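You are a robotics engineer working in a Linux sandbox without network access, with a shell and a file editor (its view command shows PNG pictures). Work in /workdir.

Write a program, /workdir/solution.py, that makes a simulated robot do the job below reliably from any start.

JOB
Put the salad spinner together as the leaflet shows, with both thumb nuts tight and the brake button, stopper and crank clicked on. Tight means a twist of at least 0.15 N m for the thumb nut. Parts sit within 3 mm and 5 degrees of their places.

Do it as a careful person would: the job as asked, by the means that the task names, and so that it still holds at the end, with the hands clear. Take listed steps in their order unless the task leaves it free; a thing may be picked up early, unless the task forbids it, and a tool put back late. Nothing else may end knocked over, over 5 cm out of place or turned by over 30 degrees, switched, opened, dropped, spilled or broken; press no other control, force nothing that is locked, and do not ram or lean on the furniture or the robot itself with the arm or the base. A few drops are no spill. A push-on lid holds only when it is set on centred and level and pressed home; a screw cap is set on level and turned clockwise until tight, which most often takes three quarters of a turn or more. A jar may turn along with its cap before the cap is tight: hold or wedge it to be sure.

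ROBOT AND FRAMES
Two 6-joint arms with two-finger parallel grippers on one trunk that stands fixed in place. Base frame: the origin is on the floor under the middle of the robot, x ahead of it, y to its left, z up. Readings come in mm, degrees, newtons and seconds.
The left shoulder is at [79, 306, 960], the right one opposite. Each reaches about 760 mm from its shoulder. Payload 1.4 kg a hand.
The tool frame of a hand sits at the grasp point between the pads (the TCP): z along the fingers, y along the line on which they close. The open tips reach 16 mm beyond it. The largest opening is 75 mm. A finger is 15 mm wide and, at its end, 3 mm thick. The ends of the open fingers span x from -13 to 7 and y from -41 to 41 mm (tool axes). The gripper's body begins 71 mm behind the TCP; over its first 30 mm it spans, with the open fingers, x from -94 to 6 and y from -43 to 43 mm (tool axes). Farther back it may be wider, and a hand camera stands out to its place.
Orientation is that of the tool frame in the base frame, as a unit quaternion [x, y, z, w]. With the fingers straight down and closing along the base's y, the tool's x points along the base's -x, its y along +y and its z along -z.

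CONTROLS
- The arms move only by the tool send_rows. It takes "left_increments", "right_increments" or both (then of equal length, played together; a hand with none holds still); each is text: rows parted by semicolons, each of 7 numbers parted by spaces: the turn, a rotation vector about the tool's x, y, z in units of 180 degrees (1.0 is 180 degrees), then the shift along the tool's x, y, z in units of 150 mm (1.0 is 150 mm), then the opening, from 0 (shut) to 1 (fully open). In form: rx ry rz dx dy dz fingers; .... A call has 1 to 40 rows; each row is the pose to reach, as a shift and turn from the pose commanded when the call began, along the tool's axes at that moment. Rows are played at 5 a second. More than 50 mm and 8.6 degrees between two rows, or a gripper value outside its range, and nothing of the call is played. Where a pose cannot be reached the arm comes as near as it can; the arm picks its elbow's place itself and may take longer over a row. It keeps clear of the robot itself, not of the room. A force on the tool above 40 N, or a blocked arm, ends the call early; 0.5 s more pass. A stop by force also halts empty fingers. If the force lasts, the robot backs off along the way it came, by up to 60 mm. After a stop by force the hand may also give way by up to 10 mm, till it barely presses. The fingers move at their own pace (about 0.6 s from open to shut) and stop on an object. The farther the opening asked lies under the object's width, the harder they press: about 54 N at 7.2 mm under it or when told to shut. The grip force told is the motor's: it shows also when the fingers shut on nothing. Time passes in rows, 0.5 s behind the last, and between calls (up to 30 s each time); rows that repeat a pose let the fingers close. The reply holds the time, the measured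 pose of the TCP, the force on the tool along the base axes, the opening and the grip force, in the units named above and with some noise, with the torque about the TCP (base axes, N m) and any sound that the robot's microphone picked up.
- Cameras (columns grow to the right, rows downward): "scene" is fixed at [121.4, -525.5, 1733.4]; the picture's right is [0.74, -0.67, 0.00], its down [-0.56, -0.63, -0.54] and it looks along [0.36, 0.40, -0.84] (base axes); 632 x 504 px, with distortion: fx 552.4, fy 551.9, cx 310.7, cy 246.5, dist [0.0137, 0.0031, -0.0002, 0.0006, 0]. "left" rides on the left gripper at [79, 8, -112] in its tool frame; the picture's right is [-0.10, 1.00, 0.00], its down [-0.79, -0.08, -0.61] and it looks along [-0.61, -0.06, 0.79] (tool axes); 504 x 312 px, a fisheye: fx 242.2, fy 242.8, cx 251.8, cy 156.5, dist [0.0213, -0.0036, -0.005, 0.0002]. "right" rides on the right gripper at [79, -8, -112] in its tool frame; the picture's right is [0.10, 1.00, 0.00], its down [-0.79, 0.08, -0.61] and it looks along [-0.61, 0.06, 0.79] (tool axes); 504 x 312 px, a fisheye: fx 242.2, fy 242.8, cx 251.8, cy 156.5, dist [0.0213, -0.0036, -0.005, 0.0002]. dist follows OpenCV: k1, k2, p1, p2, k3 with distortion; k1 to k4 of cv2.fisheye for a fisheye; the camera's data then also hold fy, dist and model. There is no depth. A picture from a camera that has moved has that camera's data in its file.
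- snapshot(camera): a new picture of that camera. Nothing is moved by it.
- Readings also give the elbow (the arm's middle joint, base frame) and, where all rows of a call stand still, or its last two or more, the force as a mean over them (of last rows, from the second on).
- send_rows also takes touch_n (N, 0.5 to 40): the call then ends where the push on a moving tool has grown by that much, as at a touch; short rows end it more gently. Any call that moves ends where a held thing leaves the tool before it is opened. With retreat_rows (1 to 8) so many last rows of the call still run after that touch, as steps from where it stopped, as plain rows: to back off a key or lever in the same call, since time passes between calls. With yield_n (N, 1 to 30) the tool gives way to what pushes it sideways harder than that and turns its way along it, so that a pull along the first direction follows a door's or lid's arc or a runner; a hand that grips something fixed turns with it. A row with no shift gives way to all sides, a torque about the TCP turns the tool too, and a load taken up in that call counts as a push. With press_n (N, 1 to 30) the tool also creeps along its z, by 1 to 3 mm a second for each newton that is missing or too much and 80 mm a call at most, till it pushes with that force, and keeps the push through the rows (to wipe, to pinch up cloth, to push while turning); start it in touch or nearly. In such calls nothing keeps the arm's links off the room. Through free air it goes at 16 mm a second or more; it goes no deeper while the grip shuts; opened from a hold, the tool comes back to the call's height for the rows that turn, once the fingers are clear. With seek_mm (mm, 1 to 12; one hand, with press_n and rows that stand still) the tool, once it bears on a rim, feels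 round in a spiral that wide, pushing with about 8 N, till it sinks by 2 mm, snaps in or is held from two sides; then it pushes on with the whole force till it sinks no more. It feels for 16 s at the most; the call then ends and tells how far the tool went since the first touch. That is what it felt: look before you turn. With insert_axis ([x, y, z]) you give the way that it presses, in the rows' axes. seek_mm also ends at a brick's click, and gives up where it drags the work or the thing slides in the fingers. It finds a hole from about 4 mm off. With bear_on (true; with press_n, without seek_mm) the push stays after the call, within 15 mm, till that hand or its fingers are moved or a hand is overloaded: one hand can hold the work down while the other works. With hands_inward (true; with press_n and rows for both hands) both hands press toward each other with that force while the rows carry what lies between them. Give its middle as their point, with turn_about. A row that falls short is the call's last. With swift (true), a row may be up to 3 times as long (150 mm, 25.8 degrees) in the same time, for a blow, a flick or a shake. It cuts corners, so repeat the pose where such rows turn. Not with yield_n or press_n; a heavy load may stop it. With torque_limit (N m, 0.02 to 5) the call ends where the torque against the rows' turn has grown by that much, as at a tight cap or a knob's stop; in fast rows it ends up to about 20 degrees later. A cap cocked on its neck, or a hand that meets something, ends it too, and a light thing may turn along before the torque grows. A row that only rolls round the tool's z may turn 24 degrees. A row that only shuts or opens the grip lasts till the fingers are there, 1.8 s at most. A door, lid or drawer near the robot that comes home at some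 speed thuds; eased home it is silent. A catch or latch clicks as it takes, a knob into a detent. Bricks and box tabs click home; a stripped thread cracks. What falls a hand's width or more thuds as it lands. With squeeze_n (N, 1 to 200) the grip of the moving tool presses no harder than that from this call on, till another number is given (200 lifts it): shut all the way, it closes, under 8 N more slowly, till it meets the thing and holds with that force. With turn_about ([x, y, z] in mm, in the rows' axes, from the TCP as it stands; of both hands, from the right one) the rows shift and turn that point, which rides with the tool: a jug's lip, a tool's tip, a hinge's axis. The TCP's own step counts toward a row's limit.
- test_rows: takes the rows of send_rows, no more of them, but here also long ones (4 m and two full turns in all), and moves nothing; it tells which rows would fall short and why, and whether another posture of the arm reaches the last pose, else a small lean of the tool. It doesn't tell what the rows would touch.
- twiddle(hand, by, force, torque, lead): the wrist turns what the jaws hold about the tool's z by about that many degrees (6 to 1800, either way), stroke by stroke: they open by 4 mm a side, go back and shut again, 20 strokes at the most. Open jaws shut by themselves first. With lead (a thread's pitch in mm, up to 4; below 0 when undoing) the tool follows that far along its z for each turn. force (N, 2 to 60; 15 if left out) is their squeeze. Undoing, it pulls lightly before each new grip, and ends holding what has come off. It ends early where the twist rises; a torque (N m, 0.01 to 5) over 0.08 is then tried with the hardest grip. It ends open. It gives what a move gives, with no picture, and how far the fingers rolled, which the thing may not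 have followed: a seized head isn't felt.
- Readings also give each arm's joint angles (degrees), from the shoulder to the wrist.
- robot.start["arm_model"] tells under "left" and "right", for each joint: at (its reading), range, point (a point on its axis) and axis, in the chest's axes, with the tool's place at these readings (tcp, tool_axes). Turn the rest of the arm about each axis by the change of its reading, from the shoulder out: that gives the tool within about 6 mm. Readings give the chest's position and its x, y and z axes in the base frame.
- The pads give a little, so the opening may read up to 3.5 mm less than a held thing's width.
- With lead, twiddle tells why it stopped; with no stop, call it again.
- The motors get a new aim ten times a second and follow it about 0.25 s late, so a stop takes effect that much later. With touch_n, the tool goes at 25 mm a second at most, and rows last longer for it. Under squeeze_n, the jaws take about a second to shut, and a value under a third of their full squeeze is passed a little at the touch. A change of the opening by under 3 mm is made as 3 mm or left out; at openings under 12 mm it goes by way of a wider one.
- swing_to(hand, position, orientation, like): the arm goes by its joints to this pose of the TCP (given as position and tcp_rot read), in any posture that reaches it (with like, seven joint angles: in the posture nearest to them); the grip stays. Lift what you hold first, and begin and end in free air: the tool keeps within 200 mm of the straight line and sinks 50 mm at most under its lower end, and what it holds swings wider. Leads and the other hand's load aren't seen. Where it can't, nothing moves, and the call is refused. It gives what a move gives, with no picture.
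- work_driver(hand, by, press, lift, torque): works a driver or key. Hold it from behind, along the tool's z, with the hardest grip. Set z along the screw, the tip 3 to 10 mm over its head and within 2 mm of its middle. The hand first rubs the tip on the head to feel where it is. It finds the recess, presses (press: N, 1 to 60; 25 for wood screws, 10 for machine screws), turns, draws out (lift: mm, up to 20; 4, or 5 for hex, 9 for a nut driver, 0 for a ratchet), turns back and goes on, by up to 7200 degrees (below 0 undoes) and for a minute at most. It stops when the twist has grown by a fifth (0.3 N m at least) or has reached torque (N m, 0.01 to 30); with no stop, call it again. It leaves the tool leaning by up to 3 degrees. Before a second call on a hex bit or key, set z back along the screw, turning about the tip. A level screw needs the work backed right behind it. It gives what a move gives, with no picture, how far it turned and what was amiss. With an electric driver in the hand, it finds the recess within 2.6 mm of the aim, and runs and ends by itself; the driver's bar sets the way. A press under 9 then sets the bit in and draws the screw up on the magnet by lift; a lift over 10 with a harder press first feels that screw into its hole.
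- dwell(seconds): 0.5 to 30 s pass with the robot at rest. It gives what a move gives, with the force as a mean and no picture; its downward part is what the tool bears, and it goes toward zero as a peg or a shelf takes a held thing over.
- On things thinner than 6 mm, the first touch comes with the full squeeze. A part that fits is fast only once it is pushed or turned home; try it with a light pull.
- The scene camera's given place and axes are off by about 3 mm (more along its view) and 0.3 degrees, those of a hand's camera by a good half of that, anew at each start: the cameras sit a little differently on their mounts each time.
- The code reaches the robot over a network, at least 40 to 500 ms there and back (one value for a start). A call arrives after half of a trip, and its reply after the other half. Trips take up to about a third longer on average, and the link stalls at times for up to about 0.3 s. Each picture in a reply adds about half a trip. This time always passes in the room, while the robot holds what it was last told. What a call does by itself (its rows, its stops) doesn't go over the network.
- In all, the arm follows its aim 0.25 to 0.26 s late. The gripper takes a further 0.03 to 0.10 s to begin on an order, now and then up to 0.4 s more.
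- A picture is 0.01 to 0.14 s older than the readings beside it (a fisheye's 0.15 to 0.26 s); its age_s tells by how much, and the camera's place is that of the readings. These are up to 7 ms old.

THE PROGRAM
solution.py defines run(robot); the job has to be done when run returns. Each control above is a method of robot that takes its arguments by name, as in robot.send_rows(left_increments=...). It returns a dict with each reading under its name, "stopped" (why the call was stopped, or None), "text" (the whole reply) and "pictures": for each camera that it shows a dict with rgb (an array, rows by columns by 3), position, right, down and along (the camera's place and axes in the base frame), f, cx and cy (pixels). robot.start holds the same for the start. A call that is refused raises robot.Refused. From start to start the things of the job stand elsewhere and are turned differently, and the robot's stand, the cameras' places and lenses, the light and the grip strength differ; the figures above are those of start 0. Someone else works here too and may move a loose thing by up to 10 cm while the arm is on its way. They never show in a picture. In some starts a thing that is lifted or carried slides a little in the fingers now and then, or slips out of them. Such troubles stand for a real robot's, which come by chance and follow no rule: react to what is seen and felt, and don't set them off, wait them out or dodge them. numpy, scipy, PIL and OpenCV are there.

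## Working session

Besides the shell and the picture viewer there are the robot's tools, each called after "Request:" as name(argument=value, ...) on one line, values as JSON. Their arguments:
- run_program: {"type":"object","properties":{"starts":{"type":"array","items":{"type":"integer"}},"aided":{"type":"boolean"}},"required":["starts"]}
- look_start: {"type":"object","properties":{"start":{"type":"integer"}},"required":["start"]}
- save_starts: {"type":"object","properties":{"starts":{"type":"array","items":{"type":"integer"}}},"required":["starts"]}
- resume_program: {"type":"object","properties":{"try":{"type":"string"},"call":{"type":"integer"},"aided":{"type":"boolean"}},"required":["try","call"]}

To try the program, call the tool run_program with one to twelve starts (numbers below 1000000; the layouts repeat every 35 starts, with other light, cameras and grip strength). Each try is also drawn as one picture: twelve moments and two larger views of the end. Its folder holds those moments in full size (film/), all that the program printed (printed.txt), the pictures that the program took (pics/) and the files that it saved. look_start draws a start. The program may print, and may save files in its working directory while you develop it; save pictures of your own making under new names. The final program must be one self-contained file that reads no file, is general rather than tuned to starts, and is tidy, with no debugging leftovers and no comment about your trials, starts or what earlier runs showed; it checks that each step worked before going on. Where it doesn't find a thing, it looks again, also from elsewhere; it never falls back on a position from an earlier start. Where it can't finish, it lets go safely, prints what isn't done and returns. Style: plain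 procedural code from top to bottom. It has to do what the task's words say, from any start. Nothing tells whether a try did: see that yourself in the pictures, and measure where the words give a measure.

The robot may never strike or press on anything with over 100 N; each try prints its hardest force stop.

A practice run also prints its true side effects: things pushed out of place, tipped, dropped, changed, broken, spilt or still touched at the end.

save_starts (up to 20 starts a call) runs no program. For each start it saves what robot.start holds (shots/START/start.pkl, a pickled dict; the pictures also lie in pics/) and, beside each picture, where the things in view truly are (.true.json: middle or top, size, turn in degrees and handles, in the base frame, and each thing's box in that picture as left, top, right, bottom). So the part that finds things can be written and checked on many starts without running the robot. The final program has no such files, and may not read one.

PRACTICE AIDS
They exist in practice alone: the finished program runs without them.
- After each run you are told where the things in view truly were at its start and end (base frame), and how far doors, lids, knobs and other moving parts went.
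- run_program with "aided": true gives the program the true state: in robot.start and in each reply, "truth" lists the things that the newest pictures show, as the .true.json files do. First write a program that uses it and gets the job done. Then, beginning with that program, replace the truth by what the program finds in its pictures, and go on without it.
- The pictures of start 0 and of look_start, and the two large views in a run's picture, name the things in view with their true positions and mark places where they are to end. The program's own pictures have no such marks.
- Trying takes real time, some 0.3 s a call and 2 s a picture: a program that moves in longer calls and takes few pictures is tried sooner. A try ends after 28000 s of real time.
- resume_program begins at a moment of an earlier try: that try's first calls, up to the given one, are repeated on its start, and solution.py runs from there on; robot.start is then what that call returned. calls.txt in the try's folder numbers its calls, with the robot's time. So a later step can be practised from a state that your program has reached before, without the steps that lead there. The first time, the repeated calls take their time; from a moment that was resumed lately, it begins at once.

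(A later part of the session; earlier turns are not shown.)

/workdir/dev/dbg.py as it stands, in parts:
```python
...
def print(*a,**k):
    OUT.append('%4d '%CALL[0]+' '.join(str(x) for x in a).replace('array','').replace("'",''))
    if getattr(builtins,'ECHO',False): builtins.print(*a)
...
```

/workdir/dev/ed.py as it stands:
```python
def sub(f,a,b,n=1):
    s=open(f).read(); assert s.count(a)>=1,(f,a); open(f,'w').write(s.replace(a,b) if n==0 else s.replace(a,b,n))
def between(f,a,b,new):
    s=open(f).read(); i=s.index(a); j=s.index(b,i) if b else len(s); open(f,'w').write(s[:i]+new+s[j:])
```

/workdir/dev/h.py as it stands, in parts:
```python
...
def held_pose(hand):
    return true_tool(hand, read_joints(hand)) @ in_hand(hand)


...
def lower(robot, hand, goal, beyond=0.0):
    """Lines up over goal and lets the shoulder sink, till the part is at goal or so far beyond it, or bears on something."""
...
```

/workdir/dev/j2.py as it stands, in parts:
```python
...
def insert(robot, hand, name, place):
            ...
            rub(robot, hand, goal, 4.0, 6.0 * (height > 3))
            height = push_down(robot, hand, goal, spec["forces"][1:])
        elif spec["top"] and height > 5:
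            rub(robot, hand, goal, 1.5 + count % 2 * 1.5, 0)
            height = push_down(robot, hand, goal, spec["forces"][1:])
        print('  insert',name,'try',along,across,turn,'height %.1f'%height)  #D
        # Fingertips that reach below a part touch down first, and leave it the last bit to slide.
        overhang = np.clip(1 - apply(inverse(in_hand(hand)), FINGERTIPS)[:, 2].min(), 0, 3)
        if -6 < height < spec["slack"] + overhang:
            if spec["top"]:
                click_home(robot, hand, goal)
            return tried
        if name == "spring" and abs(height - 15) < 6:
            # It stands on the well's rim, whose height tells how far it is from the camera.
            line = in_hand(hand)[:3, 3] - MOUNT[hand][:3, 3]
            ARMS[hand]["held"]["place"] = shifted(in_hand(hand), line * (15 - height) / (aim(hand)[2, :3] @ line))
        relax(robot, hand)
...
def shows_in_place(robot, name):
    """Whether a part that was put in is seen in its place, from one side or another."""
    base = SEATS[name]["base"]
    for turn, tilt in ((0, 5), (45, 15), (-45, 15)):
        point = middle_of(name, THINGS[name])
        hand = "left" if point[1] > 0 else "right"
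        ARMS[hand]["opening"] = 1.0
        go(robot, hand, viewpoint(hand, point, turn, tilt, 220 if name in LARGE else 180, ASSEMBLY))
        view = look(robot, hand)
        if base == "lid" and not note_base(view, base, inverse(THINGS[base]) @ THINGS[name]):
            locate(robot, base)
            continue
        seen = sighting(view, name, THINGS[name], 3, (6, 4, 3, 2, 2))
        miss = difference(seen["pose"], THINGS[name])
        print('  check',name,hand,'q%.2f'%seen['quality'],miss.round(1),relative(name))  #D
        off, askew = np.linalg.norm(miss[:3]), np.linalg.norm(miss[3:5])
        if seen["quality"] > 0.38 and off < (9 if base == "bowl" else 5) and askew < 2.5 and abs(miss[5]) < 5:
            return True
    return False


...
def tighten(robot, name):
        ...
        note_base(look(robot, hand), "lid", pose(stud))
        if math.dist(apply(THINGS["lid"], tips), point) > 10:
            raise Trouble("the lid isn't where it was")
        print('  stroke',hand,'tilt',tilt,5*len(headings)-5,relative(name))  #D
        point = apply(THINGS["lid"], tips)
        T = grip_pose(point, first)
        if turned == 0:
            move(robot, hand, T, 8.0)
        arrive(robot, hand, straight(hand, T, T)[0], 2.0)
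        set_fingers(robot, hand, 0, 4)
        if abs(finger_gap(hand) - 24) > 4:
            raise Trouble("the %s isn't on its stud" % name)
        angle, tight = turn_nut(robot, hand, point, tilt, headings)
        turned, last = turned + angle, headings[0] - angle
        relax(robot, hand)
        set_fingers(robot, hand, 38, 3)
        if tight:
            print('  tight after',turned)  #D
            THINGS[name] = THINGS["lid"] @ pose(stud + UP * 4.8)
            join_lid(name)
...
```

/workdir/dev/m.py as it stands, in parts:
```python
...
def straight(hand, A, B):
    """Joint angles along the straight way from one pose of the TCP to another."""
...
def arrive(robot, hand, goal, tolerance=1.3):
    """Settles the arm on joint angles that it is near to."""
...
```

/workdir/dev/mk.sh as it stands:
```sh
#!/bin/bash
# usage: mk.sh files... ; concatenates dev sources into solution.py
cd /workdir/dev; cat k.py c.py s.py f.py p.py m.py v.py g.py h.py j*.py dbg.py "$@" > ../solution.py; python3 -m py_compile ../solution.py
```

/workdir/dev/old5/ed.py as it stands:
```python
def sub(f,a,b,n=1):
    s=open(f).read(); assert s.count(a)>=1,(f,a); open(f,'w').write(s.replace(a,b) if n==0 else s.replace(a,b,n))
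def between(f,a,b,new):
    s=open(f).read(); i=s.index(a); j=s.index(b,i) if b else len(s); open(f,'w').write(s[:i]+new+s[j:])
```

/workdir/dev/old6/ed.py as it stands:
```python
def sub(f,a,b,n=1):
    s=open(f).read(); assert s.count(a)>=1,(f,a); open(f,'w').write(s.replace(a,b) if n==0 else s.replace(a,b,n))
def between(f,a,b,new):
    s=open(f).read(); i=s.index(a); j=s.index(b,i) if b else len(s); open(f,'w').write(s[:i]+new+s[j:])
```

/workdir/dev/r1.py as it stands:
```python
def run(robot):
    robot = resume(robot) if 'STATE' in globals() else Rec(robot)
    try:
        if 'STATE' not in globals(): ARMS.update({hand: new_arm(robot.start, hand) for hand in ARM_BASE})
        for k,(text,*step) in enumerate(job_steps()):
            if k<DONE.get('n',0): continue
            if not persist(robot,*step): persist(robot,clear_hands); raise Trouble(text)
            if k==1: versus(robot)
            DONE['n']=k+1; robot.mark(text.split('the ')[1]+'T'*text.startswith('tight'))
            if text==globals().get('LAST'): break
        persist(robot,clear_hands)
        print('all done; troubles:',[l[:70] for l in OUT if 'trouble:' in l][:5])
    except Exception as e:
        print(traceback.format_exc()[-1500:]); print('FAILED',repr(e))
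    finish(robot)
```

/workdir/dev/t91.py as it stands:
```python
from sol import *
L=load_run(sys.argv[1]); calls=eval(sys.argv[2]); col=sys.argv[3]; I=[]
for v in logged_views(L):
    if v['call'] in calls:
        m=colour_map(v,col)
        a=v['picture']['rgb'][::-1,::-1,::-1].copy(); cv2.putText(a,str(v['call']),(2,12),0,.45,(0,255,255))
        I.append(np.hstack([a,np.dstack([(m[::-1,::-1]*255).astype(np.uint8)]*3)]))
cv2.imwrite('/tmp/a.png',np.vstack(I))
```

```bash
cd /workdir/dev; cat > e81.py <<'E'
from ed import *
sub('j2.py','''        arrive(robot, hand, straight(hand, T, T)[0], 2.0)
''','''        arrive(robot, hand, straight(hand, T, T)[0], 2.0)
        if abs(held_pose(hand)[2, 3] - T[2, 3]) > 3.5:
            lower(robot, hand, T)
''')
sub('j2.py','''        if -6 < height < spec["slack"] + overhang:''','''        if -min(6, spec["slack"] + 1 + count) < height < spec["slack"] + overhang:''')
E
python3 e81.py; cd ../runs; grep -n -B12 -A3 "check basket" 045_start236/out.txt | cut -c1-200 | head -50; grep -n "check basket" 045_start233/out.txt | cut -c1-200; grep -B4 -A6 "isnt where it was" 045_start237/out.txt 045_start232/out.txt | cut -c1-220
```

```text
38-  96   base bowl (q0.69, ([-0. , -0.7,  0.9,  0.4,  0.9, -0. ]), E[0.8 1.2 3.8 y-0 t0])
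39-  98   held basket q0.64  [ 0.1 -0.2 -0.   0.1  0.1  0. ] gap 20.4 E[2.3 2.4 1.3 y-0 t0]
40-  98   base bowl (q0.94, ([ 1.4, -0.7, -2.4, -0. ,  0.2, -0. ]), E[2.3 0.4 1.4 y-0 t0])
41- 100     arrive [-1.2 -0.6 -0.4]
42- 100     off [1.31 0.82] [-6.7  0.8  0.3  0.1]
43- 101     off [0.03 0.09] [-6.8  0.7  0.6  0. ]
44- 103   lowered 2 [-1.4  1.3 -3.4  0.5  0.2 -0.1] [-1.0, 1.4, -0.3]
45- 104     press 0 4.0 [-0.7  0.8  1.4  0.4  0.   0. ] F [0.8, 0.9, -0.8] 
46- 105     press 0 1.4 [-0.4  0.1  0.1  0.1  0.  -0. ] F [-0.3, -0.6, -1.4] 
47- 106     press 2 0.1 [-0.8  0.1 -0.3  0.1  0.1 -0. ] F [-0.6, 1.0, 0.9] 
48- 107     press 4 0.0 [-0.6  0.5 -0.4  0.1  0.2  0. ] F [-0.1, -0.4, 3.1] 
49- 107   insert basket try 0 0 0 height -0.4
50: 113   check basket right q0.33 [-2.4 -0.   2.   0.4  0.  -0. ] R[-0.4 -0.7 1.0 y180 t0]
51: 115   check basket right q0.23 [-2.4  0.   2.   0.7 -0.  -0. ] R[-0.4 -0.7 1.0 y180 t0]
52: 117   check basket right q0.43 [-2.   0.9  1.9  0.5 -0.5 -0. ] R[-0.4 -0.7 1.0 y180 t0]
53- 117 == basket call 117 t 248.3
54- 119   look bowl right (q0.65, ([-0.7,  0.6,  1.8,  0.6, -0.2, -0. ]), E[1.6 1.1 3.2 y-0 t0])
55- 121   look lid right (q0.85, ([-0.2,  1.3,  0.1, -0.3,  0.1, -0.1]), E[0.1 0.4 -0.5 y0 t0])
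52: 121   check basket right q0.37 [ 0.6  1.9  1.7  1.3 -0.6  0. ] R[1.2 -0.3 1.0 y-121 t0]
53: 123   check basket right q0.56 [ 0.1  1.3  0.9  1.1  0.  -0. ] R[1.2 -0.3 1.0 y-121 t0]
045_start237/out.txt- 817 == spring call 817 t 2239.1
045_start237/out.txt- 820   look button right (q0.78, ([-1. ,  3.8, -0. , -0. , -0. ,  0. ]), E[-1.5 1.0 0.5 y0 t0])
045_start237/out.txt- 820 plan button right cost 2.3 grip [0. 0. 9.] q [  2.  33.  23. -81.  -2.  -1.] [ 51.  46. -24. -46.  -4.  -6.] tilt 24
045_start237/out.txt- 822   pick look button q0.87 [ 61.4 -78.7  -0.8  -0.   -0.   -2.2] E[-0.0 -0.7 -0.3 y0 t0]
045_start237/out.txt: 822 trouble: the button isnt where it was
045_start237/out.txt- 828   look lid left (q0.78, ([-0.2, -0. ,  0. , -0.2, -0.6,  0.2]), E[-0.5 0.0 -1.4 y0 t0])
045_start237/out.txt- 831   look button right (q0.88, ([-1. ,  1.2, -0. , -0. , -0. ,  0. ]), E[-1.1 0.5 -0.3 y0 t0])
045_start237/out.txt- 833   look button right (q0.87, ([ 0. ,  0.1, -0. , -0. , -0. ,  0. ]), E[-1.0 0.6 -0.3 y0 t0])
045_start237/out.txt- 839   examine button 0:0.89 E[-0.9 -0.0 -0.3 y0 t0]
045_start237/out.txt- 839 plan button right cost 2.3 grip [0. 0. 9.] q [ -7.  45.   3. -71.  -2.  -1.] [ 50.  46. -24. -46.  -1.  -0.] tilt 24
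045_start237/out.txt- 841   pick look button q0.81 [ 0.5 -0.8 -0.  -0.  -0.  -0. ] E[-0.4 -0.8 -0.3 y0 t0]
--
045_start237/out.txt- 889   look stopper right (q0.88, ([-0.6, -2. , -0. , -0. , -0. , -0. ]), E[-1.0 0.7 -0.0 y0 t0])
045_start237/out.txt- 889 plan stopper right cost 4.4 grip [ 0.  0. 10.] q [ -6.  31.  32. -94.  -2.  -1.] [ 42.  52. -31. -51. -12. -18.] tilt 32
045_start237/out.txt- 891   pick look stopper q0.60 [ 0.7 -0.7  0.   0.  -0.   0. ] E[-0.3 -0.0 -0.0 y0 t0]
045_start237/out.txt- 893   pick look stopper q0.64 [ 18.5   0.1  10.3   0.5 -90.    0.5] E[17.9 0.1 10.7 y0 t0]
045_start237/out.txt: 893 trouble: the stopper isnt where it was
045_start237/out.txt- 899   look lid left (q0.79, ([-0.5, -1.1, -0.2, -0.2, -0.1, -0.2]), E[-0.4 0.3 -1.4 y0 t0])
045_start237/out.txt- 902   look stopper right (q0.90, ([-18.8,   0.5, -11. ,  -2.1,  90. ,   1.1]), E[-0.9 0.6 -0.3 y0 t0])
045_start237/out.txt- 904   look stopper right (q0.87, ([ 0.2, -0.1, -0. , -0. , -0. , -0. ]), E[-0.7 0.5 -0.3 y0 t0])
045_start237/out.txt- 910   examine stopper 0:0.80 90:0.54 180:0.53 E[-0.7 0.5 -0.3 y0 t0]
045_start237/out.txt- 910 plan stopper right cost 4.3 grip [ 0.  0. 10.] q [ -6.  31.  32. -94.  -2.  -1.] [ 41.  50. -27. -54.  -5.  -6.] tilt 32
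045_start237/out.txt- 912   pick look stopper q0.68 [ 0.5 -0.6  0.  -0.  -0.  -0. ] E[-0.2 -0.0 -0.3 y0 t0]
--
045_start237/out.txt- 985   !! None snap
045_start237/out.txt- 985     press 16.0 0.0 [-0.6  2.  -6.8  0.4  0.4 -0. ] F [-0.2, 0.3, 13.6] snap
045_start237/out.txt- 986     press 0 0.0 [-0.4  0.1 -2.7 -0.  -0.1 -0.2] F [-0.7, 0.3, 2.6] snap
045_start237/out.txt- 987 == crank call 987 t 2690.1
045_start237/out.txt: 991 all done; troubles: [ 822 trouble: the button isnt where it was,  893 trouble: the stopper isnt where it was]
--
045_start232/out.txt- 262 == drive gear call 262 t 602.4
045_start232/out.txt- 265   look cover left (q0.96, ([ 0.1, -0.3,  0.5,  0. ,  0.1, -0. ]), E[1.5 0.8 0.5 y0 t0])
045_start232/out.txt- 265 plan cover left cost 16.7 grip [-12. -44.  -1.] q [ -9.  53. -11. -66.   4.   5.] [-37.  50. -27. -42. -14. -37.] tilt 24
045_start232/out.txt- 267   pick look cover q0.91 [-14.6  59.5  -0.   -0.1  -0.1  -0. ] E[1.8 2.3 0.5 y0 t0]
045_start232/out.txt: 267 trouble: the cover isnt where it was
045_start232/out.txt- 273   look lid right (q0.94, ([0.2, 0.4, 0.9, 0.1, 0. , 0.6]), E[1.5 1.2 -0.1 y-0 t0])
045_start232/out.txt- 276   look cover left (q0.97, ([-0.3, -1.9, -0.8, -0. ,  0.3, -0. ]), E[1.5 0.4 -0.3 y0 t0])
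045_start232/out.txt- 278   look cover left (q0.95, ([ 0.3, -0.5, -0.1, -0. ,  0.1, -0.1]), E[1.8 -0.1 -0.4 y0 t0])
045_start232/out.txt- 284   examine cover 0:0.94 E[1.8 -0.1 -0.4 y0 t0]
045_start232/out.txt- 284 plan cover left cost 16.7 grip [-12. -44.  -1.] q [ -2.  49.  -3. -70.   1.  -1.] [-37.  50. -27. -42. -13. -37.] tilt 24
045_start232/out.txt- 286   pick look cover q0.96 [ 0.1  2.5  0.2  0.  -0.1  0.3] E[1.9 2.4 -0.2 y0 t0]
--
045_start232/out.txt- 885   !! None snap
045_start232/out.txt- 885     press 15.988589491989611 0.0 [-3.7 -0.9 -3.1 -0.2  0.7  0.1] F [0.4, 0.6, 13.1] snap
045_start232/out.txt- 886     press 0 0.0 [ 1.1  0.6  0.7  0.3 -0.5  0. ] F [-1.6, -0.6, 2.6] snap
045_start232/out.txt- 889 == crank call 889 t 2109.3
045_start232/out.txt: 893 all done; troubles: [ 267 trouble: the cover isnt where it was]
```

```bash
cd /workdir/dev; python3 t91.py 045_start236 "[113,115,117,119]" white
```

```text
(no output)
```

View /tmp/a.png

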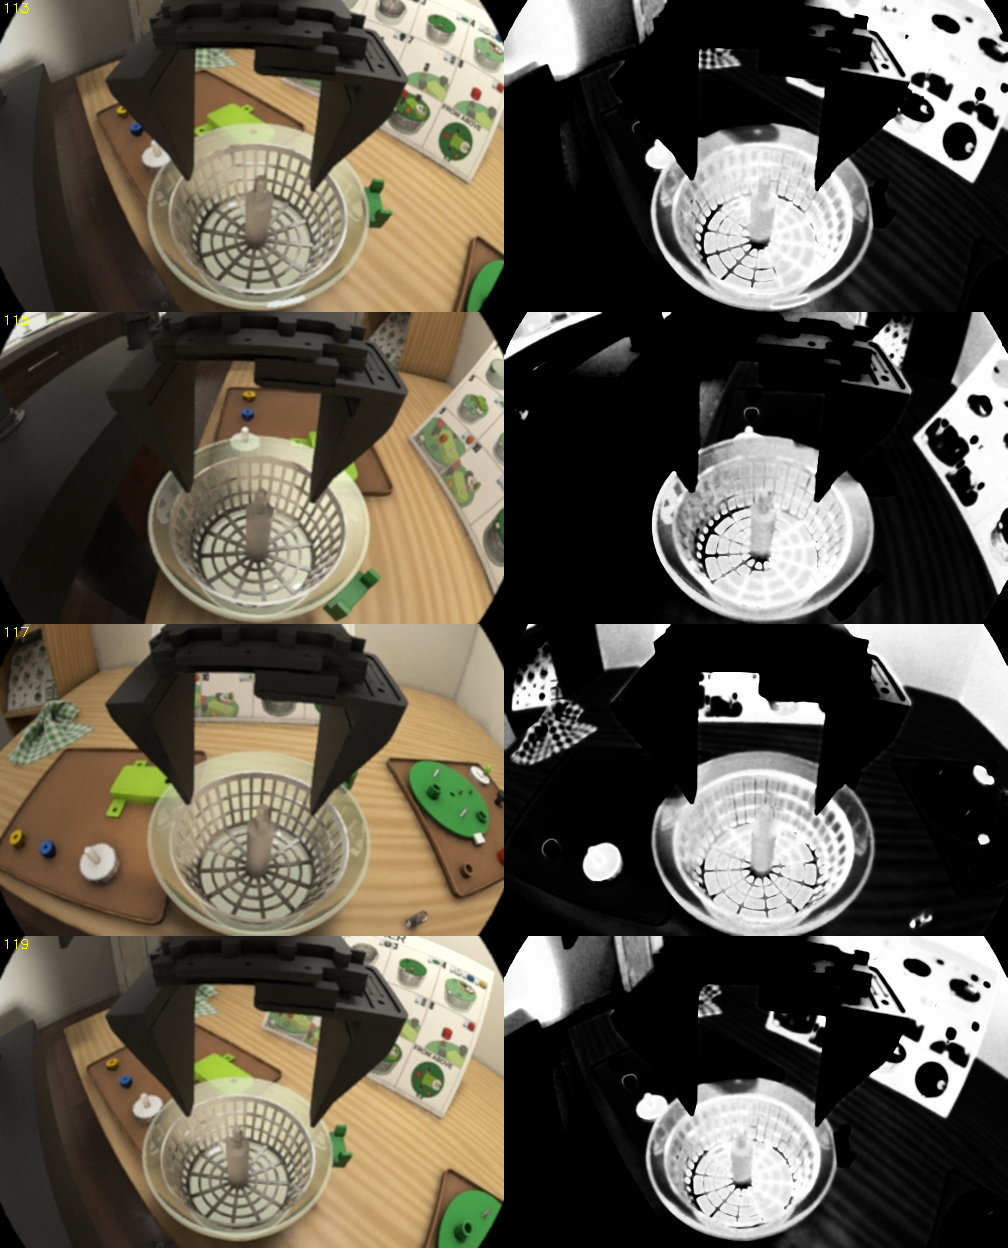

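```bash
cd /workdir/runs; cat 040_start*/out.txt 041_start*/out.txt 045_start*/out.txt | grep -E " check " | sed -E 's/.*check (.*) (left|right) q([0-9.]+).*/\1|\3/' | python3 -c "
import sys,collections,numpy as np
D=collections.defaultdict(list)
for l in sys.stdin:
    a,b=l.strip().split('|'); D[a].append(float(b))
for k,v in D.items(): print(k,len(v),sorted(v)[:8],np.median(v))
"; cat 040_start*/out.txt 041_start*/out.txt 045_start*/out.txt | grep -E "trouble:" | grep -v "all done" | sed -E 's/^ *[0-9]+ //' | sort | uniq -c | sort -rn | head -40
```

```text
basket 39 [0.23, 0.33, 0.37, 0.43, 0.55, 0.56, 0.62, 0.63] 0.79
lid 36 [0.68, 0.7, 0.7, 0.71, 0.71, 0.71, 0.72, 0.73] 0.78
pinion 36 [0.58, 0.6, 0.66, 0.67, 0.67, 0.67, 0.69, 0.71] 0.74
idler gear 36 [0.59, 0.63, 0.67, 0.7, 0.71, 0.72, 0.73, 0.73] 0.76
drive gear 36 [0.55, 0.55, 0.57, 0.57, 0.59, 0.59, 0.61, 0.61] 0.685
cover 35 [0.74, 0.75, 0.77, 0.79, 0.81, 0.81, 0.82, 0.83] 0.87
first nut 39 [0.03, 0.06, 0.09, 0.39, 0.43, 0.44, 0.46, 0.47] 0.86
second nut 33 [0.46, 0.56, 0.6, 0.67, 0.69, 0.71, 0.74, 0.74] 0.81
spring 33 [0.55, 0.6, 0.62, 0.65, 0.71, 0.71, 0.75, 0.76] 0.86
      7 trouble: neither hand can take the first nut to its place
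      5 trouble: the first nut wasnt found
      5 trouble: the cover wasnt found
      4 trouble: the basket wasnt found
      3 trouble: the lid isnt where it was
      3 trouble: the cover isnt where it was
      2 trouble: the spring isnt where it was
      2 trouble: the left arm cant reach its aim
      2 trouble: the first nut isnt on its stud
      2 trouble: the first nut doesnt show in its place
      1 trouble: the stopper wont go into its place
      1 trouble: the stopper isnt where it was
      1 trouble: the right arm was stopped: stopped in row 11 (right hand): the held thing left the tool; the commanded pose is now the measured one
      1 trouble: the right arm cant reach its aim
      1 trouble: the lid wont go into its place
      1 trouble: the left arm was stopped: stopped in row 6 (left hand): the held thing left the tool; the commanded pose is now the measured one
      1 trouble: the button wont go into its place
      1 trouble: the button isnt where it was
```

```bash
cd /workdir/dev; python3 - <<'E'
from ed import *
sub('j2.py','seen["quality"] > 0.38','seen["quality"] > 0.3')
E
./mk.sh r1.py; cat dry.py | head -30
```

```text
"""dry run of a run file against a perfect fake robot: python3 dry.py st.py r2.py"""
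exec(open('/workdir/dev/sol.py').read())
class Fake:
    class Refused(Exception): pass
    def __init__(s):
        s.q={h:ARMS[h]['command'] if ARMS[h]['command'] is not None else solve_joints(h,rest_pose(h)) for h in ARMS}; s.gap={h:75. for h in ARMS}; s.t=0; s.start=s.reply()
    def reply(s):
        r=dict(stopped=None,time=s.t,text='')
        for h,q in s.q.items():
            q=q+[0,.17,.17,0,0,0]; side=1 if h=='right' else -1
            r[h+'_joint angles']=[side*q[0],q[1],0,q[2]+90,q[3]+90,90-side*q[4],-side*q[5]]; r[h+'_position']=list(forward(h,q)[:3,3]); r[h+'_finger_gap']=s.gap[h]; r[h+'_force']=[0,0,0]; r[h+'_ft_torque']=[0,0,0]
        return r
    def send_rows(s,**k):
        for h in ARMS:
            if h+'_increments' in k:
                rows=[np.array(r.split(),float) for r in k[h+'_increments'].split(';')]; r=rows[-1]; s.t+=.5+.2*len(rows)
                s.q[h]=solve_joints(h,forward(h,s.q[h])@pose(r[3:6]*150,turn_matrix(r[:3]*180))); s.gap[h]=max(20,r[6]*75)
        return s.reply()
    def swing_to(s,hand,position,orientation):
        s.q[hand]=solve_joints(hand,pose(position,Rotation.from_quat(orientation).as_matrix())); return s.reply()
def look(robot,hand): return pose_view(dict(side=hand,joints=read_joints(hand),gap=20))
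def sighting(view,name,guess,spread,reaches=None): return dict(pose=guess,covariance=np.eye(6),quality=1.,view=view,name=name)
def sight(view,name,shift=6): return sighting(view,name,THINGS[name],0)
def tell(*a): pass
def see_held(view): pass
Fake.twiddle=lambda s,**k: s.reply()
def versus(*a): pass
if __name__=='__main__':
    for f in sys.argv[1:]: exec(compile(open(f).read(),f,'exec'))
    S=pickle.loads(zlib.decompress(base64.b64decode(STATE)))
```

Request:
run_program(starts=[244,245,246,247,248,249,250,251,252,253,254,255], aided=true)

```text
start 244: the program ran to its end; ended at 2207 s after 938 calls; force stops 0; side effects: none; picture: runs/046_start244/film.png
truly, at the start (base frame, mm): spinner bowl middle [464.0, -1.0, 790.0], turned 112.0 degrees; spinner basket middle [567.0, 343.0, 792.0], turned -92.0 degrees; spinner lid middle [586.0, -247.0, 758.0], turned -91.0 degrees; yellow pinion middle [443.0, 383.0, 755.0], turned -92.0 degrees; blue idler gear middle [440.0, 313.0, 755.0], turned -92.0 degrees; white drive gear middle [437.0, 228.0, 766.0], turned -92.0 degrees; gear cover middle [562.0, 202.0, 753.0], turned -92.0 degrees; brake spring middle [438.0, -212.0, 757.0], turned -48.0 degrees; thumb nut middle [569.0, -393.0, 758.0], turned -91.0 degrees; thumb nut middle [511.0, -392.0, 758.0], turned -91.0 degrees; crank wheel middle [642.0, -393.0, 761.0], turned -91.0 degrees; brake button middle [458.0, -296.0, 754.0], turned -91.0 degrees; rinse stopper middle [457.0, -353.0, 754.0], turned -91.0 degrees; first spinner tray middle [519.0, 285.0, 748.0], turned -92.0 degrees; second spinner tray middle [558.0, -293.0, 747.0], turned -91.0 degrees
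truly, at the end (base frame, mm): spinner bowl middle [452.0, 36.0, 790.0], turned 38.0 degrees; spinner basket middle [448.0, 41.0, 798.0], turned -143.0 degrees; spinner lid middle [452.0, 36.0, 838.0], turned 38.0 degrees; gear cover middle [470.0, 58.0, 843.0], turned 38.0 degrees; thumb nut middle [411.0, 70.0, 853.0], turned -58.0 degrees; thumb nut middle [467.0, -3.0, 853.0], turned -102.0 degrees; crank wheel middle [491.0, 74.0, 873.0], turned -22.0 degrees; brake button middle [406.0, 8.0, 854.0], turned -53.0 degrees; rinse stopper middle [511.0, 19.0, 845.0], turned -35.0 degrees; first spinner tray middle [519.0, 285.0, 748.0], turned -92.0 degrees; second spinner tray middle [557.0, -293.0, 747.0], turned -91.0 degrees
 938 all done; troubles: []

start 245: the program ran to its end; ended at 2289 s after 944 calls; force stops 0; side effects: none; picture: runs/046_start245/film.png
truly, at the start (base frame, mm): spinner bowl middle [457.0, -131.0, 790.0], turned 178.0 degrees; spinner basket middle [624.0, 194.0, 792.0], turned -92.0 degrees; spinner lid middle [608.0, -388.0, 758.0], turned -97.0 degrees; yellow pinion middle [500.0, 234.0, 755.0], turned -92.0 degrees; blue idler gear middle [497.0, 164.0, 755.0], turned -92.0 degrees; white drive gear middle [494.0, 79.0, 766.0], turned -92.0 degrees; gear cover middle [619.0, 52.0, 753.0], turned -92.0 degrees; brake spring middle [620.0, -186.0, 753.0], turned 48.0 degrees; thumb nut middle [575.0, -531.0, 758.0], turned -97.0 degrees; thumb nut middle [517.0, -524.0, 758.0], turned -97.0 degrees; crank wheel middle [647.0, -540.0, 761.0], turned -97.0 degrees; brake button middle [475.0, -423.0, 754.0], turned -97.0 degrees; rinse stopper middle [468.0, -480.0, 754.0], turned -97.0 degrees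; first spinner tray middle [576.0, 136.0, 748.0], turned -92.0 degrees
truly, at the end (base frame, mm): spinner bowl middle [452.0, -94.0, 790.0], turned -148.0 degrees; spinner basket middle [455.0, -99.0, 798.0], turned -148.0 degrees; spinner lid middle [452.0, -95.0, 838.0], turned -148.0 degrees; yellow pinion middle [455.0, -99.0, 839.0], turned -148.0 degrees; blue idler gear middle [436.0, -112.0, 839.0], turned -106.0 degrees; white drive gear middle [410.0, -129.0, 850.0], turned -82.0 degrees; gear cover middle [432.0, -114.0, 843.0], turned -147.0 degrees; thumb nut middle [490.0, -132.0, 853.0], turned -74.0 degrees; thumb nut middle [441.0, -55.0, 853.0], turned -61.0 degrees; crank wheel middle [410.0, -129.0, 873.0], turned -25.0 degrees; brake button middle [501.0, -71.0, 854.0], turned -49.0 degrees; rinse stopper middle [395.0, -72.0, 845.0], turned -35.0 degrees; second spinner tray middle [574.0, -430.0, 747.0], turned -97.0 degrees
 944 all done; troubles: []

start 246: the program ran to its end; ended at 2335 s after 892 calls; force stops 0; side effects: none; picture: runs/046_start246/film.png
truly, at the start (base frame, mm): spinner bowl middle [429.0, 49.0, 790.0], turned -107.0 degrees; spinner basket middle [477.0, 388.0, 792.0], turned -87.0 degrees; spinner lid middle [484.0, -235.0, 758.0], turned -73.0 degrees; yellow pinion middle [349.0, 416.0, 755.0], turned -87.0 degrees; blue idler gear middle [353.0, 346.0, 755.0], turned -87.0 degrees; white drive gear middle [357.0, 262.0, 766.0], turned -87.0 degrees; gear cover middle [484.0, 246.0, 753.0], turned -87.0 degrees; brake spring middle [493.0, -90.0, 753.0], turned -99.0 degrees; thumb nut middle [512.0, -379.0, 758.0], turned -73.0 degrees; thumb nut middle [457.0, -397.0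, 758.0], turned -73.0 degrees; crank wheel middle [582.0, -357.0, 761.0], turned -73.0 degrees; brake button middle [377.0, -322.0, 754.0], turned -73.0 degrees; rinse stopper middle [394.0, -377.0, 754.0], turned -73.0 degrees; first spinner tray middle [434.0, 326.0, 748.0], turned -87.0 degrees; second spinner tray middle [471.0, -287.0, 747.0], turned -73.0 degrees; salad spinner leaflet middle [741.0, 163.0, 873.0], turned -82.0 degrees
truly, at the end (base frame, mm): spinner bowl middle [370.0, 10.0, 790.0], turned -24.0 degrees; spinner basket middle [372.0, 16.0, 798.0], turned -144.0 degrees; spinner lid middle [370.0, 11.0, 838.0], turned -24.0 degrees; white drive gear middle [422.0, -6.0, 850.0], turned -138.0 degrees; gear cover middle [398.0, 6.0, 843.0], turned -24.0 degrees; brake spring middle [324.0, 39.0, 847.0], turned -80.0 degrees; thumb nut middle [343.0, -21.0, 853.0], turned -60.0 degrees; thumb nut middle [381.0, 63.0, 853.0], turned -32.0 degrees; crank wheel middle [422.0, -6.0, 873.0], turned -25.0 degrees; brake button middle [324.0, 39.0, 854.0], turned -8.0 degrees; rinse stopper middle [383.0, -50.0, 845.0], turned -22.0 degrees; first spinner tray middle [434.0, 326.0, 748.0], turned -87.0 degrees; second spinner tray middle [470.0, -287.0, 747.0], turned -73.0 degrees
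 892 all done; troubles: []

start 247: the program ran to its end; ended at 2275 s after 949 calls; force stops 0; side effects: none; picture: runs/046_start247/film.png
truly, at the start (base frame, mm): spinner bowl middle [561.0, -20.0, 790.0], turned 66.0 degrees; spinner basket middle [562.0, 349.0, 792.0], turned -91.0 degrees; spinner lid middle [622.0, -283.0, 758.0], turned -92.0 degrees; yellow pinion middle [437.0, 387.0, 755.0], turned -91.0 degrees; blue idler gear middle [436.0, 317.0, 755.0], turned -91.0 degrees; white drive gear middle [434.0, 232.0, 766.0], turned -91.0 degrees; gear cover middle [559.0, 207.0, 753.0], turned -91.0 degrees; brake spring middle [413.0, -71.0, 753.0], turned -175.0 degrees; thumb nut middle [600.0, -429.0, 758.0], turned -92.0 degrees; thumb nut middle [542.0, -427.0, 758.0], turned -92.0 degrees; crank wheel middle [673.0, -431.0, 761.0], turned -92.0 degrees; brake button middle [492.0, -330.0, 754.0], turned -92.0 degrees; rinse stopper middle [490.0, -387.0, 754.0], turned -92.0 degrees; first spinner tray middle [515.0, 290.0, 748.0], turned -91.0 degrees; second spinner tray middle [592.0, -328.0, 747.0], turned -92.0 degrees
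truly, at the end (base frame, mm): spinner bowl middle [452.0, 57.0, 790.0], turned 38.0 degrees; spinner basket middle [448.0, 61.0, 798.0], turned -141.0 degrees; spinner lid middle [452.0, 56.0, 838.0], turned 38.0 degrees; gear cover middle [468.0, 78.0, 843.0], turned 39.0 degrees; thumb nut middle [410.0, 89.0, 853.0], turned -64.0 degrees; thumb nut middle [467.0, 17.0, 853.0], turned -67.0 degrees; crank wheel middle [491.0, 94.0, 873.0], turned -16.0 degrees; brake button middle [406.0, 27.0, 854.0], turned -54.0 degrees; rinse stopper middle [511.0, 39.0, 845.0], turned -38.0 degrees; first spinner tray middle [515.0, 290.0, 748.0], turned -91.0 degrees; second spinner tray middle [592.0, -329.0, 747.0], turned -92.0 degrees
 949 all done; troubles: []

start 248: the program ran to its end; ended at 2077 s after 858 calls; force stops 0; side effects: none; picture: runs/046_start248/film.png
truly, at the start (base frame, mm): spinner bowl middle [426.0, -79.0, 790.0], turned -74.0 degrees; spinner basket middle [496.0, 295.0, 792.0], turned -90.0 degrees; spinner lid middle [491.0, -312.0, 758.0], turned -86.0 degrees; yellow pinion middle [370.0, 330.0, 755.0], turned -90.0 degrees; blue idler gear middle [370.0, 260.0, 755.0], turned -90.0 degrees; white drive gear middle [370.0, 175.0, 766.0], turned -90.0 degrees; gear cover middle [496.0, 153.0, 753.0], turned -90.0 degrees; brake spring middle [301.0, -245.0, 753.0], turned 167.0 degrees; thumb nut middle [485.0, -459.0, 758.0], turned -86.0 degrees; thumb nut middle [427.0, -463.0, 758.0], turned -86.0 degrees; crank wheel middle [558.0, -454.0, 761.0], turned -86.0 degrees; brake button middle [367.0, -371.0, 754.0], turned -86.0 degrees; rinse stopper middle [370.0, -428.0, 754.0], turned -86.0 degrees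; second spinner tray middle [466.0, -360.0, 747.0], turned -86.0 degrees; first spinner tray middle [450.0, 235.0, 748.0], turned -90.0 degrees
truly, at the end (base frame, mm): spinner bowl middle [360.0, -7.0, 790.0], turned -30.0 degrees; spinner basket middle [364.0, -1.0, 798.0], turned -150.0 degrees; spinner lid middle [360.0, -7.0, 838.0], turned -30.0 degrees; white drive gear middle [410.0, -28.0, 850.0], turned -90.0 degrees; gear cover middle [387.0, -15.0, 843.0], turned -30.0 degrees; brake spring middle [316.0, 26.0, 847.0], turned -148.0 degrees; thumb nut middle [330.0, -35.0, 853.0], turned -50.0 degrees; thumb nut middle [376.0, 45.0, 853.0], turned -52.0 degrees; crank wheel middle [410.0, -28.0, 873.0], turned -30.0 degrees; brake button middle [316.0, 26.0, 854.0], turned -56.0 degrees; rinse stopper middle [366.0, -68.0, 845.0], turned -26.0 degrees; second spinner tray middle [466.0, -360.0, 747.0], turned -86.0 degrees; first spinner tray middle [450.0, 235.0, 748.0], turned -90.0 degrees; green napkin middle [621.0, 507.0, 757.0], its own corners [[702.0, 569.0, 741.0], [646.0, 468.0, 741.0], [628.0, 361.0, 741.0], [510.0, 589.0, 741.0]], 40% lying open
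 858 all done; troubles: []

start 249: the program ran to its end; ended at 889 s after 446 calls; force stops 0; side effects: none; picture: runs/046_start249/film.png
truly, at the start (base frame, mm): spinner bowl middle [412.0, -34.0, 790.0], turned 86.0 degrees; spinner basket middle [561.0, 309.0, 792.0], turned -87.0 degrees; spinner lid middle [541.0, -272.0, 758.0], turned -84.0 degrees; yellow pinion middle [433.0, 338.0, 755.0], turned -87.0 degrees; blue idler gear middle [437.0, 268.0, 755.0], turned -87.0 degrees; white drive gear middle [441.0, 183.0, 766.0], turned -87.0 degrees; gear cover middle [568.0, 167.0, 753.0], turned -87.0 degrees; brake spring middle [363.0, -158.0, 753.0], turned -103.0 degrees; thumb nut middle [540.0, -419.0, 758.0], turned -84.0 degrees; thumb nut middle [482.0, -424.0, 758.0], turned -84.0 degrees; crank wheel middle [612.0, -411.0, 761.0], turned -84.0 degrees; brake button middle [419.0, -335.0, 754.0], turned -84.0 degrees; rinse stopper middle [425.0, -392.0, 754.0], turned -84.0 degrees; first spinner tray middle [518.0, 247.0, 748.0], turned -87.0 degrees; second spinner tray middle [518.0, -320.0, 747.0], turned -84.0 degrees
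truly, at the end (base frame, mm): spinner bowl middle [412.0, -34.0, 790.0], turned 86.0 degrees; spinner basket middle [406.0, -33.0, 798.0], turned -153.0 degrees; spinner lid middle [541.0, -272.0, 758.0], turned -84.0 degrees; yellow pinion middle [433.0, 338.0, 755.0], turned -87.0 degrees; blue idler gear middle [437.0, 268.0, 755.0], turned -87.0 degrees; white drive gear middle [441.0, 183.0, 766.0], turned -87.0 degrees; gear cover middle [568.0, 167.0, 753.0], turned -87.0 degrees; brake spring middle [363.0, -158.0, 753.0], turned -103.0 degrees; thumb nut middle [540.0, -419.0, 758.0], turned -84.0 degrees; thumb nut middle [482.0, -424.0, 758.0], turned -84.0 degrees; crank wheel middle [612.0, -411.0, 761.0], turned -84.0 degrees; brake button middle [419.0, -335.0, 754.0], turned -84.0 degrees; rinse stopper middle [425.0, -392.0, 754.0], turned -84.0 degrees; second spinner tray middle [518.0, -320.0, 747.0], turned -84.0 degrees; first spinner tray middle [518.0, 247.0, 748.0], turned -87.0 degrees
 446 FAILED Trouble(fit the basket)

start 250: the program ran to its end; ended at 2815 s after 1163 calls; force stops 0; side effects: none; picture: runs/046_start250/film.png
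truly, at the start (base frame, mm): spinner bowl middle [487.0, -5.0, 790.0], turned -89.0 degrees; spinner basket middle [484.0, 327.0, 792.0], turned -86.0 degrees; spinner lid middle [500.0, -301.0, 758.0], turned -91.0 degrees; yellow pinion middle [356.0, 353.0, 755.0], turned -86.0 degrees; blue idler gear middle [361.0, 283.0, 755.0], turned -86.0 degrees; white drive gear middle [367.0, 198.0, 766.0], turned -86.0 degrees; gear cover middle [494.0, 185.0, 753.0], turned -86.0 degrees; brake spring middle [446.0, -120.0, 753.0], turned 105.0 degrees; thumb nut middle [482.0, -447.0, 758.0], turned -91.0 degrees; thumb nut middle [424.0, -446.0, 758.0], turned -91.0 degrees; crank wheel middle [555.0, -448.0, 761.0], turned -91.0 degrees; brake button middle [371.0, -350.0, 754.0], turned -91.0 degrees; rinse stopper middle [371.0, -407.0, 754.0], turned -91.0 degrees; first spinner tray middle [443.0, 263.0, 748.0], turned -86.0 degrees; second spinner tray middle [472.0, -347.0, 747.0], turned -91.0 degrees
truly, at the end (base frame, mm): spinner bowl middle [371.0, 13.0, 790.0], turned -8.0 degrees; spinner basket middle [372.0, 20.0, 798.0], turned -128.0 degrees; spinner lid middle [371.0, 14.0, 838.0], turned -8.0 degrees; white drive gear middle [426.0, 12.0, 850.0], turned -122.0 degrees; gear cover middle [399.0, 15.0, 843.0], turned -8.0 degrees; thumb nut middle [367.0, 67.0, 853.0], turned -45.0 degrees; thumb nut middle [354.0, -24.0, 853.0], turned -48.0 degrees; crank wheel middle [426.0, 12.0, 873.0], turned -8.0 degrees; brake button middle [319.0, 28.0, 854.0], turned -47.0 degrees; rinse stopper middle [400.0, -41.0, 845.0], turned -179.0 degrees; second spinner tray middle [432.0, -341.0, 747.0], turned -74.0 degrees; first spinner tray middle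 [443.0, 264.0, 748.0], turned -86.0 degrees
1163 all done; troubles: [ 749 trouble: the right arm was stopped: stopped in row 6 (right hand),  769 trouble: the spring isnt where it was,  972 trouble: the stopper isnt where it was,  988 trouble: the grip on the stopper is wrong, 1011 trouble: the stopper isnt where it was]

start 251: the program ran to its end; ended at 2176 s after 895 calls; force stops 0; side effects: none; picture: runs/046_start251/film.png
truly, at the start (base frame, mm): spinner bowl middle [417.0, 7.0, 790.0], turned -70.0 degrees; spinner basket middle [546.0, 345.0, 792.0], turned -90.0 degrees; spinner lid middle [566.0, -237.0, 758.0], turned -84.0 degrees; yellow pinion middle [420.0, 380.0, 755.0], turned -90.0 degrees; blue idler gear middle [420.0, 310.0, 755.0], turned -90.0 degrees; white drive gear middle [420.0, 225.0, 766.0], turned -90.0 degrees; gear cover middle [546.0, 203.0, 753.0], turned -90.0 degrees; brake spring middle [416.0, -196.0, 757.0], turned 53.0 degrees; thumb nut middle [565.0, -384.0, 758.0], turned -84.0 degrees; thumb nut middle [507.0, -390.0, 758.0], turned -84.0 degrees; crank wheel middle [637.0, -377.0, 761.0], turned -84.0 degrees; brake button middle [444.0, -301.0, 754.0], turned -84.0 degrees; rinse stopper middle [450.0, -357.0, 754.0], turned -84.0 degrees; second spinner tray middle [543.0, -286.0, 747.0], turned -84.0 degrees; first spinner tray middle [500.0, 285.0, 748.0], turned -90.0 degrees
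truly, at the end (base frame, mm): spinner bowl middle [413.0, 11.0, 790.0], turned -68.0 degrees; spinner basket middle [418.0, 13.0, 798.0], turned -128.0 degrees; spinner lid middle [412.0, 11.0, 838.0], turned -68.0 degrees; white drive gear middle [438.0, -37.0, 850.0], turned -123.0 degrees; gear cover middle [428.0, -11.0, 843.0], turned -68.0 degrees; brake spring middle [398.0, 63.0, 847.0], turned 75.0 degrees; thumb nut middle [371.0, 7.0, 853.0], turned -58.0 degrees; thumb nut middle [456.0, 41.0, 853.0], turned -56.0 degrees; crank wheel middle [438.0, -37.0, 873.0], turned -68.0 degrees; brake button middle [398.0, 63.0, 854.0], turned -18.0 degrees; rinse stopper middle [380.0, -41.0, 845.0], turned -48.0 degrees; first spinner tray middle [500.0, 286.0, 748.0], turned -90.0 degrees; second spinner tray middle [542.0, -286.0, 747.0], turned -85.0 degrees
 895 all done; troubles: [ 234 trouble: the cover isnt where it was]

start 252: the program ran to its end; ended at 2564 s after 1003 calls; force stops 0; side effects: none; picture: runs/046_start252/film.png
truly, at the start (base frame, mm): spinner bowl middle [536.0, -24.0, 790.0], turned -91.0 degrees; spinner basket middle [529.0, 321.0, 792.0], turned -94.0 degrees; spinner lid middle [524.0, -306.0, 758.0], turned -89.0 degrees; yellow pinion middle [406.0, 364.0, 755.0], turned -94.0 degrees; blue idler gear middle [402.0, 294.0, 755.0], turned -94.0 degrees; white drive gear middle [396.0, 209.0, 766.0], turned -94.0 degrees; gear cover middle [521.0, 180.0, 753.0], turned -94.0 degrees; brake spring middle [354.0, -94.0, 753.0], turned -55.0 degrees; thumb nut middle [512.0, -452.0, 758.0], turned -89.0 degrees; thumb nut middle [454.0, -454.0, 758.0], turned -89.0 degrees; crank wheel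 middle [585.0, -451.0, 761.0], turned -89.0 degrees; brake button middle [397.0, -360.0, 754.0], turned -89.0 degrees; rinse stopper middle [399.0, -417.0, 754.0], turned -89.0 degrees; second spinner tray middle [497.0, -353.0, 747.0], turned -89.0 degrees; first spinner tray middle [480.0, 264.0, 748.0], turned -94.0 degrees
truly, at the end (base frame, mm): spinner bowl middle [413.0, 9.0, 790.0], turned -10.0 degrees; spinner basket middle [413.0, 15.0, 798.0], turned -129.0 degrees; spinner lid middle [413.0, 8.0, 838.0], turned -9.0 degrees; gear cover middle [440.0, 11.0, 843.0], turned -9.0 degrees; brake spring middle [361.0, 23.0, 847.0], turned -50.0 degrees; thumb nut middle [410.0, 62.0, 853.0], turned -45.0 degrees; thumb nut middle [394.0, -29.0, 853.0], turned -64.0 degrees; crank wheel middle [467.0, 6.0, 873.0], turned -8.0 degrees; brake button middle [361.0, 23.0, 854.0], turned -36.0 degrees; rinse stopper middle [440.0, -47.0, 845.0], turned -24.0 degrees; second spinner tray middle [496.0, -353.0, 747.0], turned -89.0 degrees; first spinner tray middle [482.0, 268.0, 748.0], turned -95.0 degrees
1003 all done; troubles: [ 178 trouble: the grip on the pinion is wrong,  202 trouble: the grip on the pinion is wrong,  226 trouble: the grip on the pinion is wrong]

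start 253: the program ran to its end; ended at 2497 s after 1066 calls; force stops 0; side effects: none; picture: runs/046_start253/film.png
truly, at the start (base frame, mm): spinner bowl middle [524.0, -143.0, 790.0], turned -92.0 degrees; spinner basket middle [565.0, 217.0, 792.0], turned -93.0 degrees; spinner lid middle [523.0, -373.0, 758.0], turned -90.0 degrees; yellow pinion middle [441.0, 258.0, 755.0], turned -93.0 degrees; blue idler gear middle [438.0, 188.0, 755.0], turned -93.0 degrees; white drive gear middle [434.0, 103.0, 766.0], turned -93.0 degrees; gear cover middle [559.0, 75.0, 753.0], turned -93.0 degrees; brake spring middle [390.0, -204.0, 753.0], turned 62.0 degrees; thumb nut middle [508.0, -519.0, 758.0], turned -90.0 degrees; thumb nut middle [450.0, -520.0, 758.0], turned -90.0 degrees; crank wheel middle [581.0, -519.0, 761.0], turned -90.0 degrees; brake button middle [395.0, -425.0, 754.0], turned -90.0 degrees; rinse stopper middle [395.0, -482.0, 754.0], turned -90.0 degrees; second spinner tray middle [495.0, -419.0, 747.0], turned -90.0 degrees; first spinner tray middle [516.0, 159.0, 748.0], turned -93.0 degrees; green napkin middle [671.0, 458.0, 757.0], its own corners [[752.0, 519.0, 741.0], [696.0, 418.0, 741.0], [678.0, 312.0, 741.0], [559.0, 539.0, 741.0]], 40% lying open
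truly, at the end (base frame, mm): spinner bowl middle [400.0, -77.0, 790.0], turned -121.0 degrees; spinner basket middle [404.0, -80.0, 798.0], turned -122.0 degrees; spinner lid middle [399.0, -76.0, 838.0], turned -121.0 degrees; yellow pinion middle [404.0, -80.0, 839.0], turned -122.0 degrees; gear cover middle [390.0, -103.0, 843.0], turned -121.0 degrees; thumb nut middle [371.0, -45.0, 853.0], turned -42.0 degrees; thumb nut middle [450.0, -93.0, 853.0], turned -53.0 degrees; crank wheel middle [376.0, -126.0, 873.0], turned -59.0 degrees; brake button middle [432.0, -34.0, 854.0], turned -34.0 degrees; rinse stopper middle [337.0, -81.0, 845.0], turned -15.0 degrees; second spinner tray middle [495.0, -419.0, 747.0], turned -90.0 degrees; first spinner tray middle [516.0, 158.0, 748.0], turned -92.0 degrees
1066 all done; troubles: []

start 254: the program ran to its end; ended at 1837 s after 715 calls; force stops 0; side effects: none; picture: runs/046_start254/film.png
truly, at the start (base frame, mm): spinner bowl middle [402.0, -107.0, 790.0], turned -85.0 degrees; spinner basket middle [442.0, 225.0, 792.0], turned -92.0 degrees; spinner lid middle [416.0, -380.0, 758.0], turned -86.0 degrees; yellow pinion middle [317.0, 265.0, 755.0], turned -92.0 degrees; blue idler gear middle [315.0, 195.0, 755.0], turned -92.0 degrees; white drive gear middle [311.0, 110.0, 766.0], turned -92.0 degrees; gear cover middle [436.0, 83.0, 753.0], turned -92.0 degrees; brake spring middle [439.0, -225.0, 753.0], turned -116.0 degrees; thumb nut middle [410.0, -527.0, 758.0], turned -86.0 degrees; thumb nut middle [353.0, -531.0, 758.0], turned -86.0 degrees; crank wheel middle [483.0, -521.0, 761.0], turned -86.0 degrees; brake button middle [292.0, -440.0, 754.0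], turned -86.0 degrees; rinse stopper middle [296.0, -497.0, 754.0], turned -86.0 degrees; second spinner tray middle [391.0, -428.0, 747.0], turned -86.0 degrees; first spinner tray middle [394.0, 167.0, 748.0], turned -92.0 degrees
truly, at the end (base frame, mm): spinner bowl middle [338.0, -62.0, 790.0], turned 29.0 degrees; spinner basket middle [334.0, -57.0, 798.0], turned -151.0 degrees; spinner lid middle [403.0, -441.0, 758.0], turned -46.0 degrees; gear cover middle [426.0, -456.0, 763.0], turned -46.0 degrees; brake spring middle [439.0, -225.0, 753.0], turned -116.0 degrees; thumb nut middle [366.0, -460.0, 779.0], turned -87.0 degrees; thumb nut middle [432.0, -396.0, 773.0], turned -98.0 degrees; crank wheel middle [483.0, -521.0, 761.0], turned -86.0 degrees; brake button middle [292.0, -440.0, 754.0], turned -86.0 degrees; rinse stopper middle [296.0, -496.0, 754.0], turned -86.0 degrees; second spinner tray middle [391.0, -428.0, 747.0], turned -86.0 degrees; first spinner tray middle [394.0, 167.0, 748.0], turned -92.0 degrees; green napkin middle [571.0, 458.0, 757.0], its own corners [[652.0, 519.0, 741.0], [596.0, 418.0, 741.0], [578.0, 312.0, 741.0], [459.0, 539.0, 741.0]], 40% lying open
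 715 FAILED Trouble(fit the second nut)

start 255: the program ran to its end; ended at 1963 s after 729 calls; force stops 0; side effects: none; picture: runs/046_start255/film.png
truly, at the start (base frame, mm): spinner bowl middle [524.0, 35.0, 790.0], turned 115.0 degrees; spinner basket middle [576.0, 403.0, 792.0], turned -90.0 degrees; spinner lid middle [598.0, -206.0, 758.0], turned -85.0 degrees; yellow pinion middle [451.0, 439.0, 755.0], turned -90.0 degrees; blue idler gear middle [450.0, 369.0, 755.0], turned -90.0 degrees; white drive gear middle [450.0, 284.0, 766.0], turned -90.0 degrees; gear cover middle [576.0, 261.0, 753.0], turned -90.0 degrees; brake spring middle [400.0, -109.0, 753.0], turned -32.0 degrees; thumb nut middle [595.0, -353.0, 758.0], turned -85.0 degrees; thumb nut middle [537.0, -357.0, 758.0], turned -85.0 degrees; crank wheel middle [667.0, -347.0, 761.0], turned -85.0 degrees; brake button middle [475.0, -267.0, 754.0], turned -85.0 degrees; rinse stopper middle [480.0, -324.0, 754.0], turned -85.0 degrees; first spinner tray middle [530.0, 343.0, 748.0], turned -90.0 degrees; second spinner tray middle [574.0, -254.0, 747.0], turned -85.0 degrees
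truly, at the end (base frame, mm): spinner bowl middle [476.0, 60.0, 790.0], turned 36.0 degrees; spinner basket middle [473.0, 65.0, 798.0], turned -142.0 degrees; spinner lid middle [476.0, 61.0, 838.0], turned 36.0 degrees; white drive gear middle [517.0, 97.0, 850.0], turned -144.0 degrees; gear cover middle [494.0, 82.0, 843.0], turned 35.0 degrees; brake spring middle [400.0, -109.0, 753.0], turned -32.0 degrees; thumb nut middle [436.0, 96.0, 853.0], turned -75.0 degrees; thumb nut middle [511.0, 28.0, 846.0], turned -64.0 degrees; crank wheel middle [667.0, -347.0, 761.0], turned -85.0 degrees; brake button middle [475.0, -267.0, 754.0], turned -85.0 degrees; rinse stopper middle [480.0, -324.0, 754.0], turned -85.0 degrees; first spinner tray middle [530.0, 343.0, 748.0], turned -90.0 degrees; second spinner tray middle [574.0, -254.0, 747.0], turned -85.0 degrees
 729 FAILED Trouble(tighten the second nut)
```

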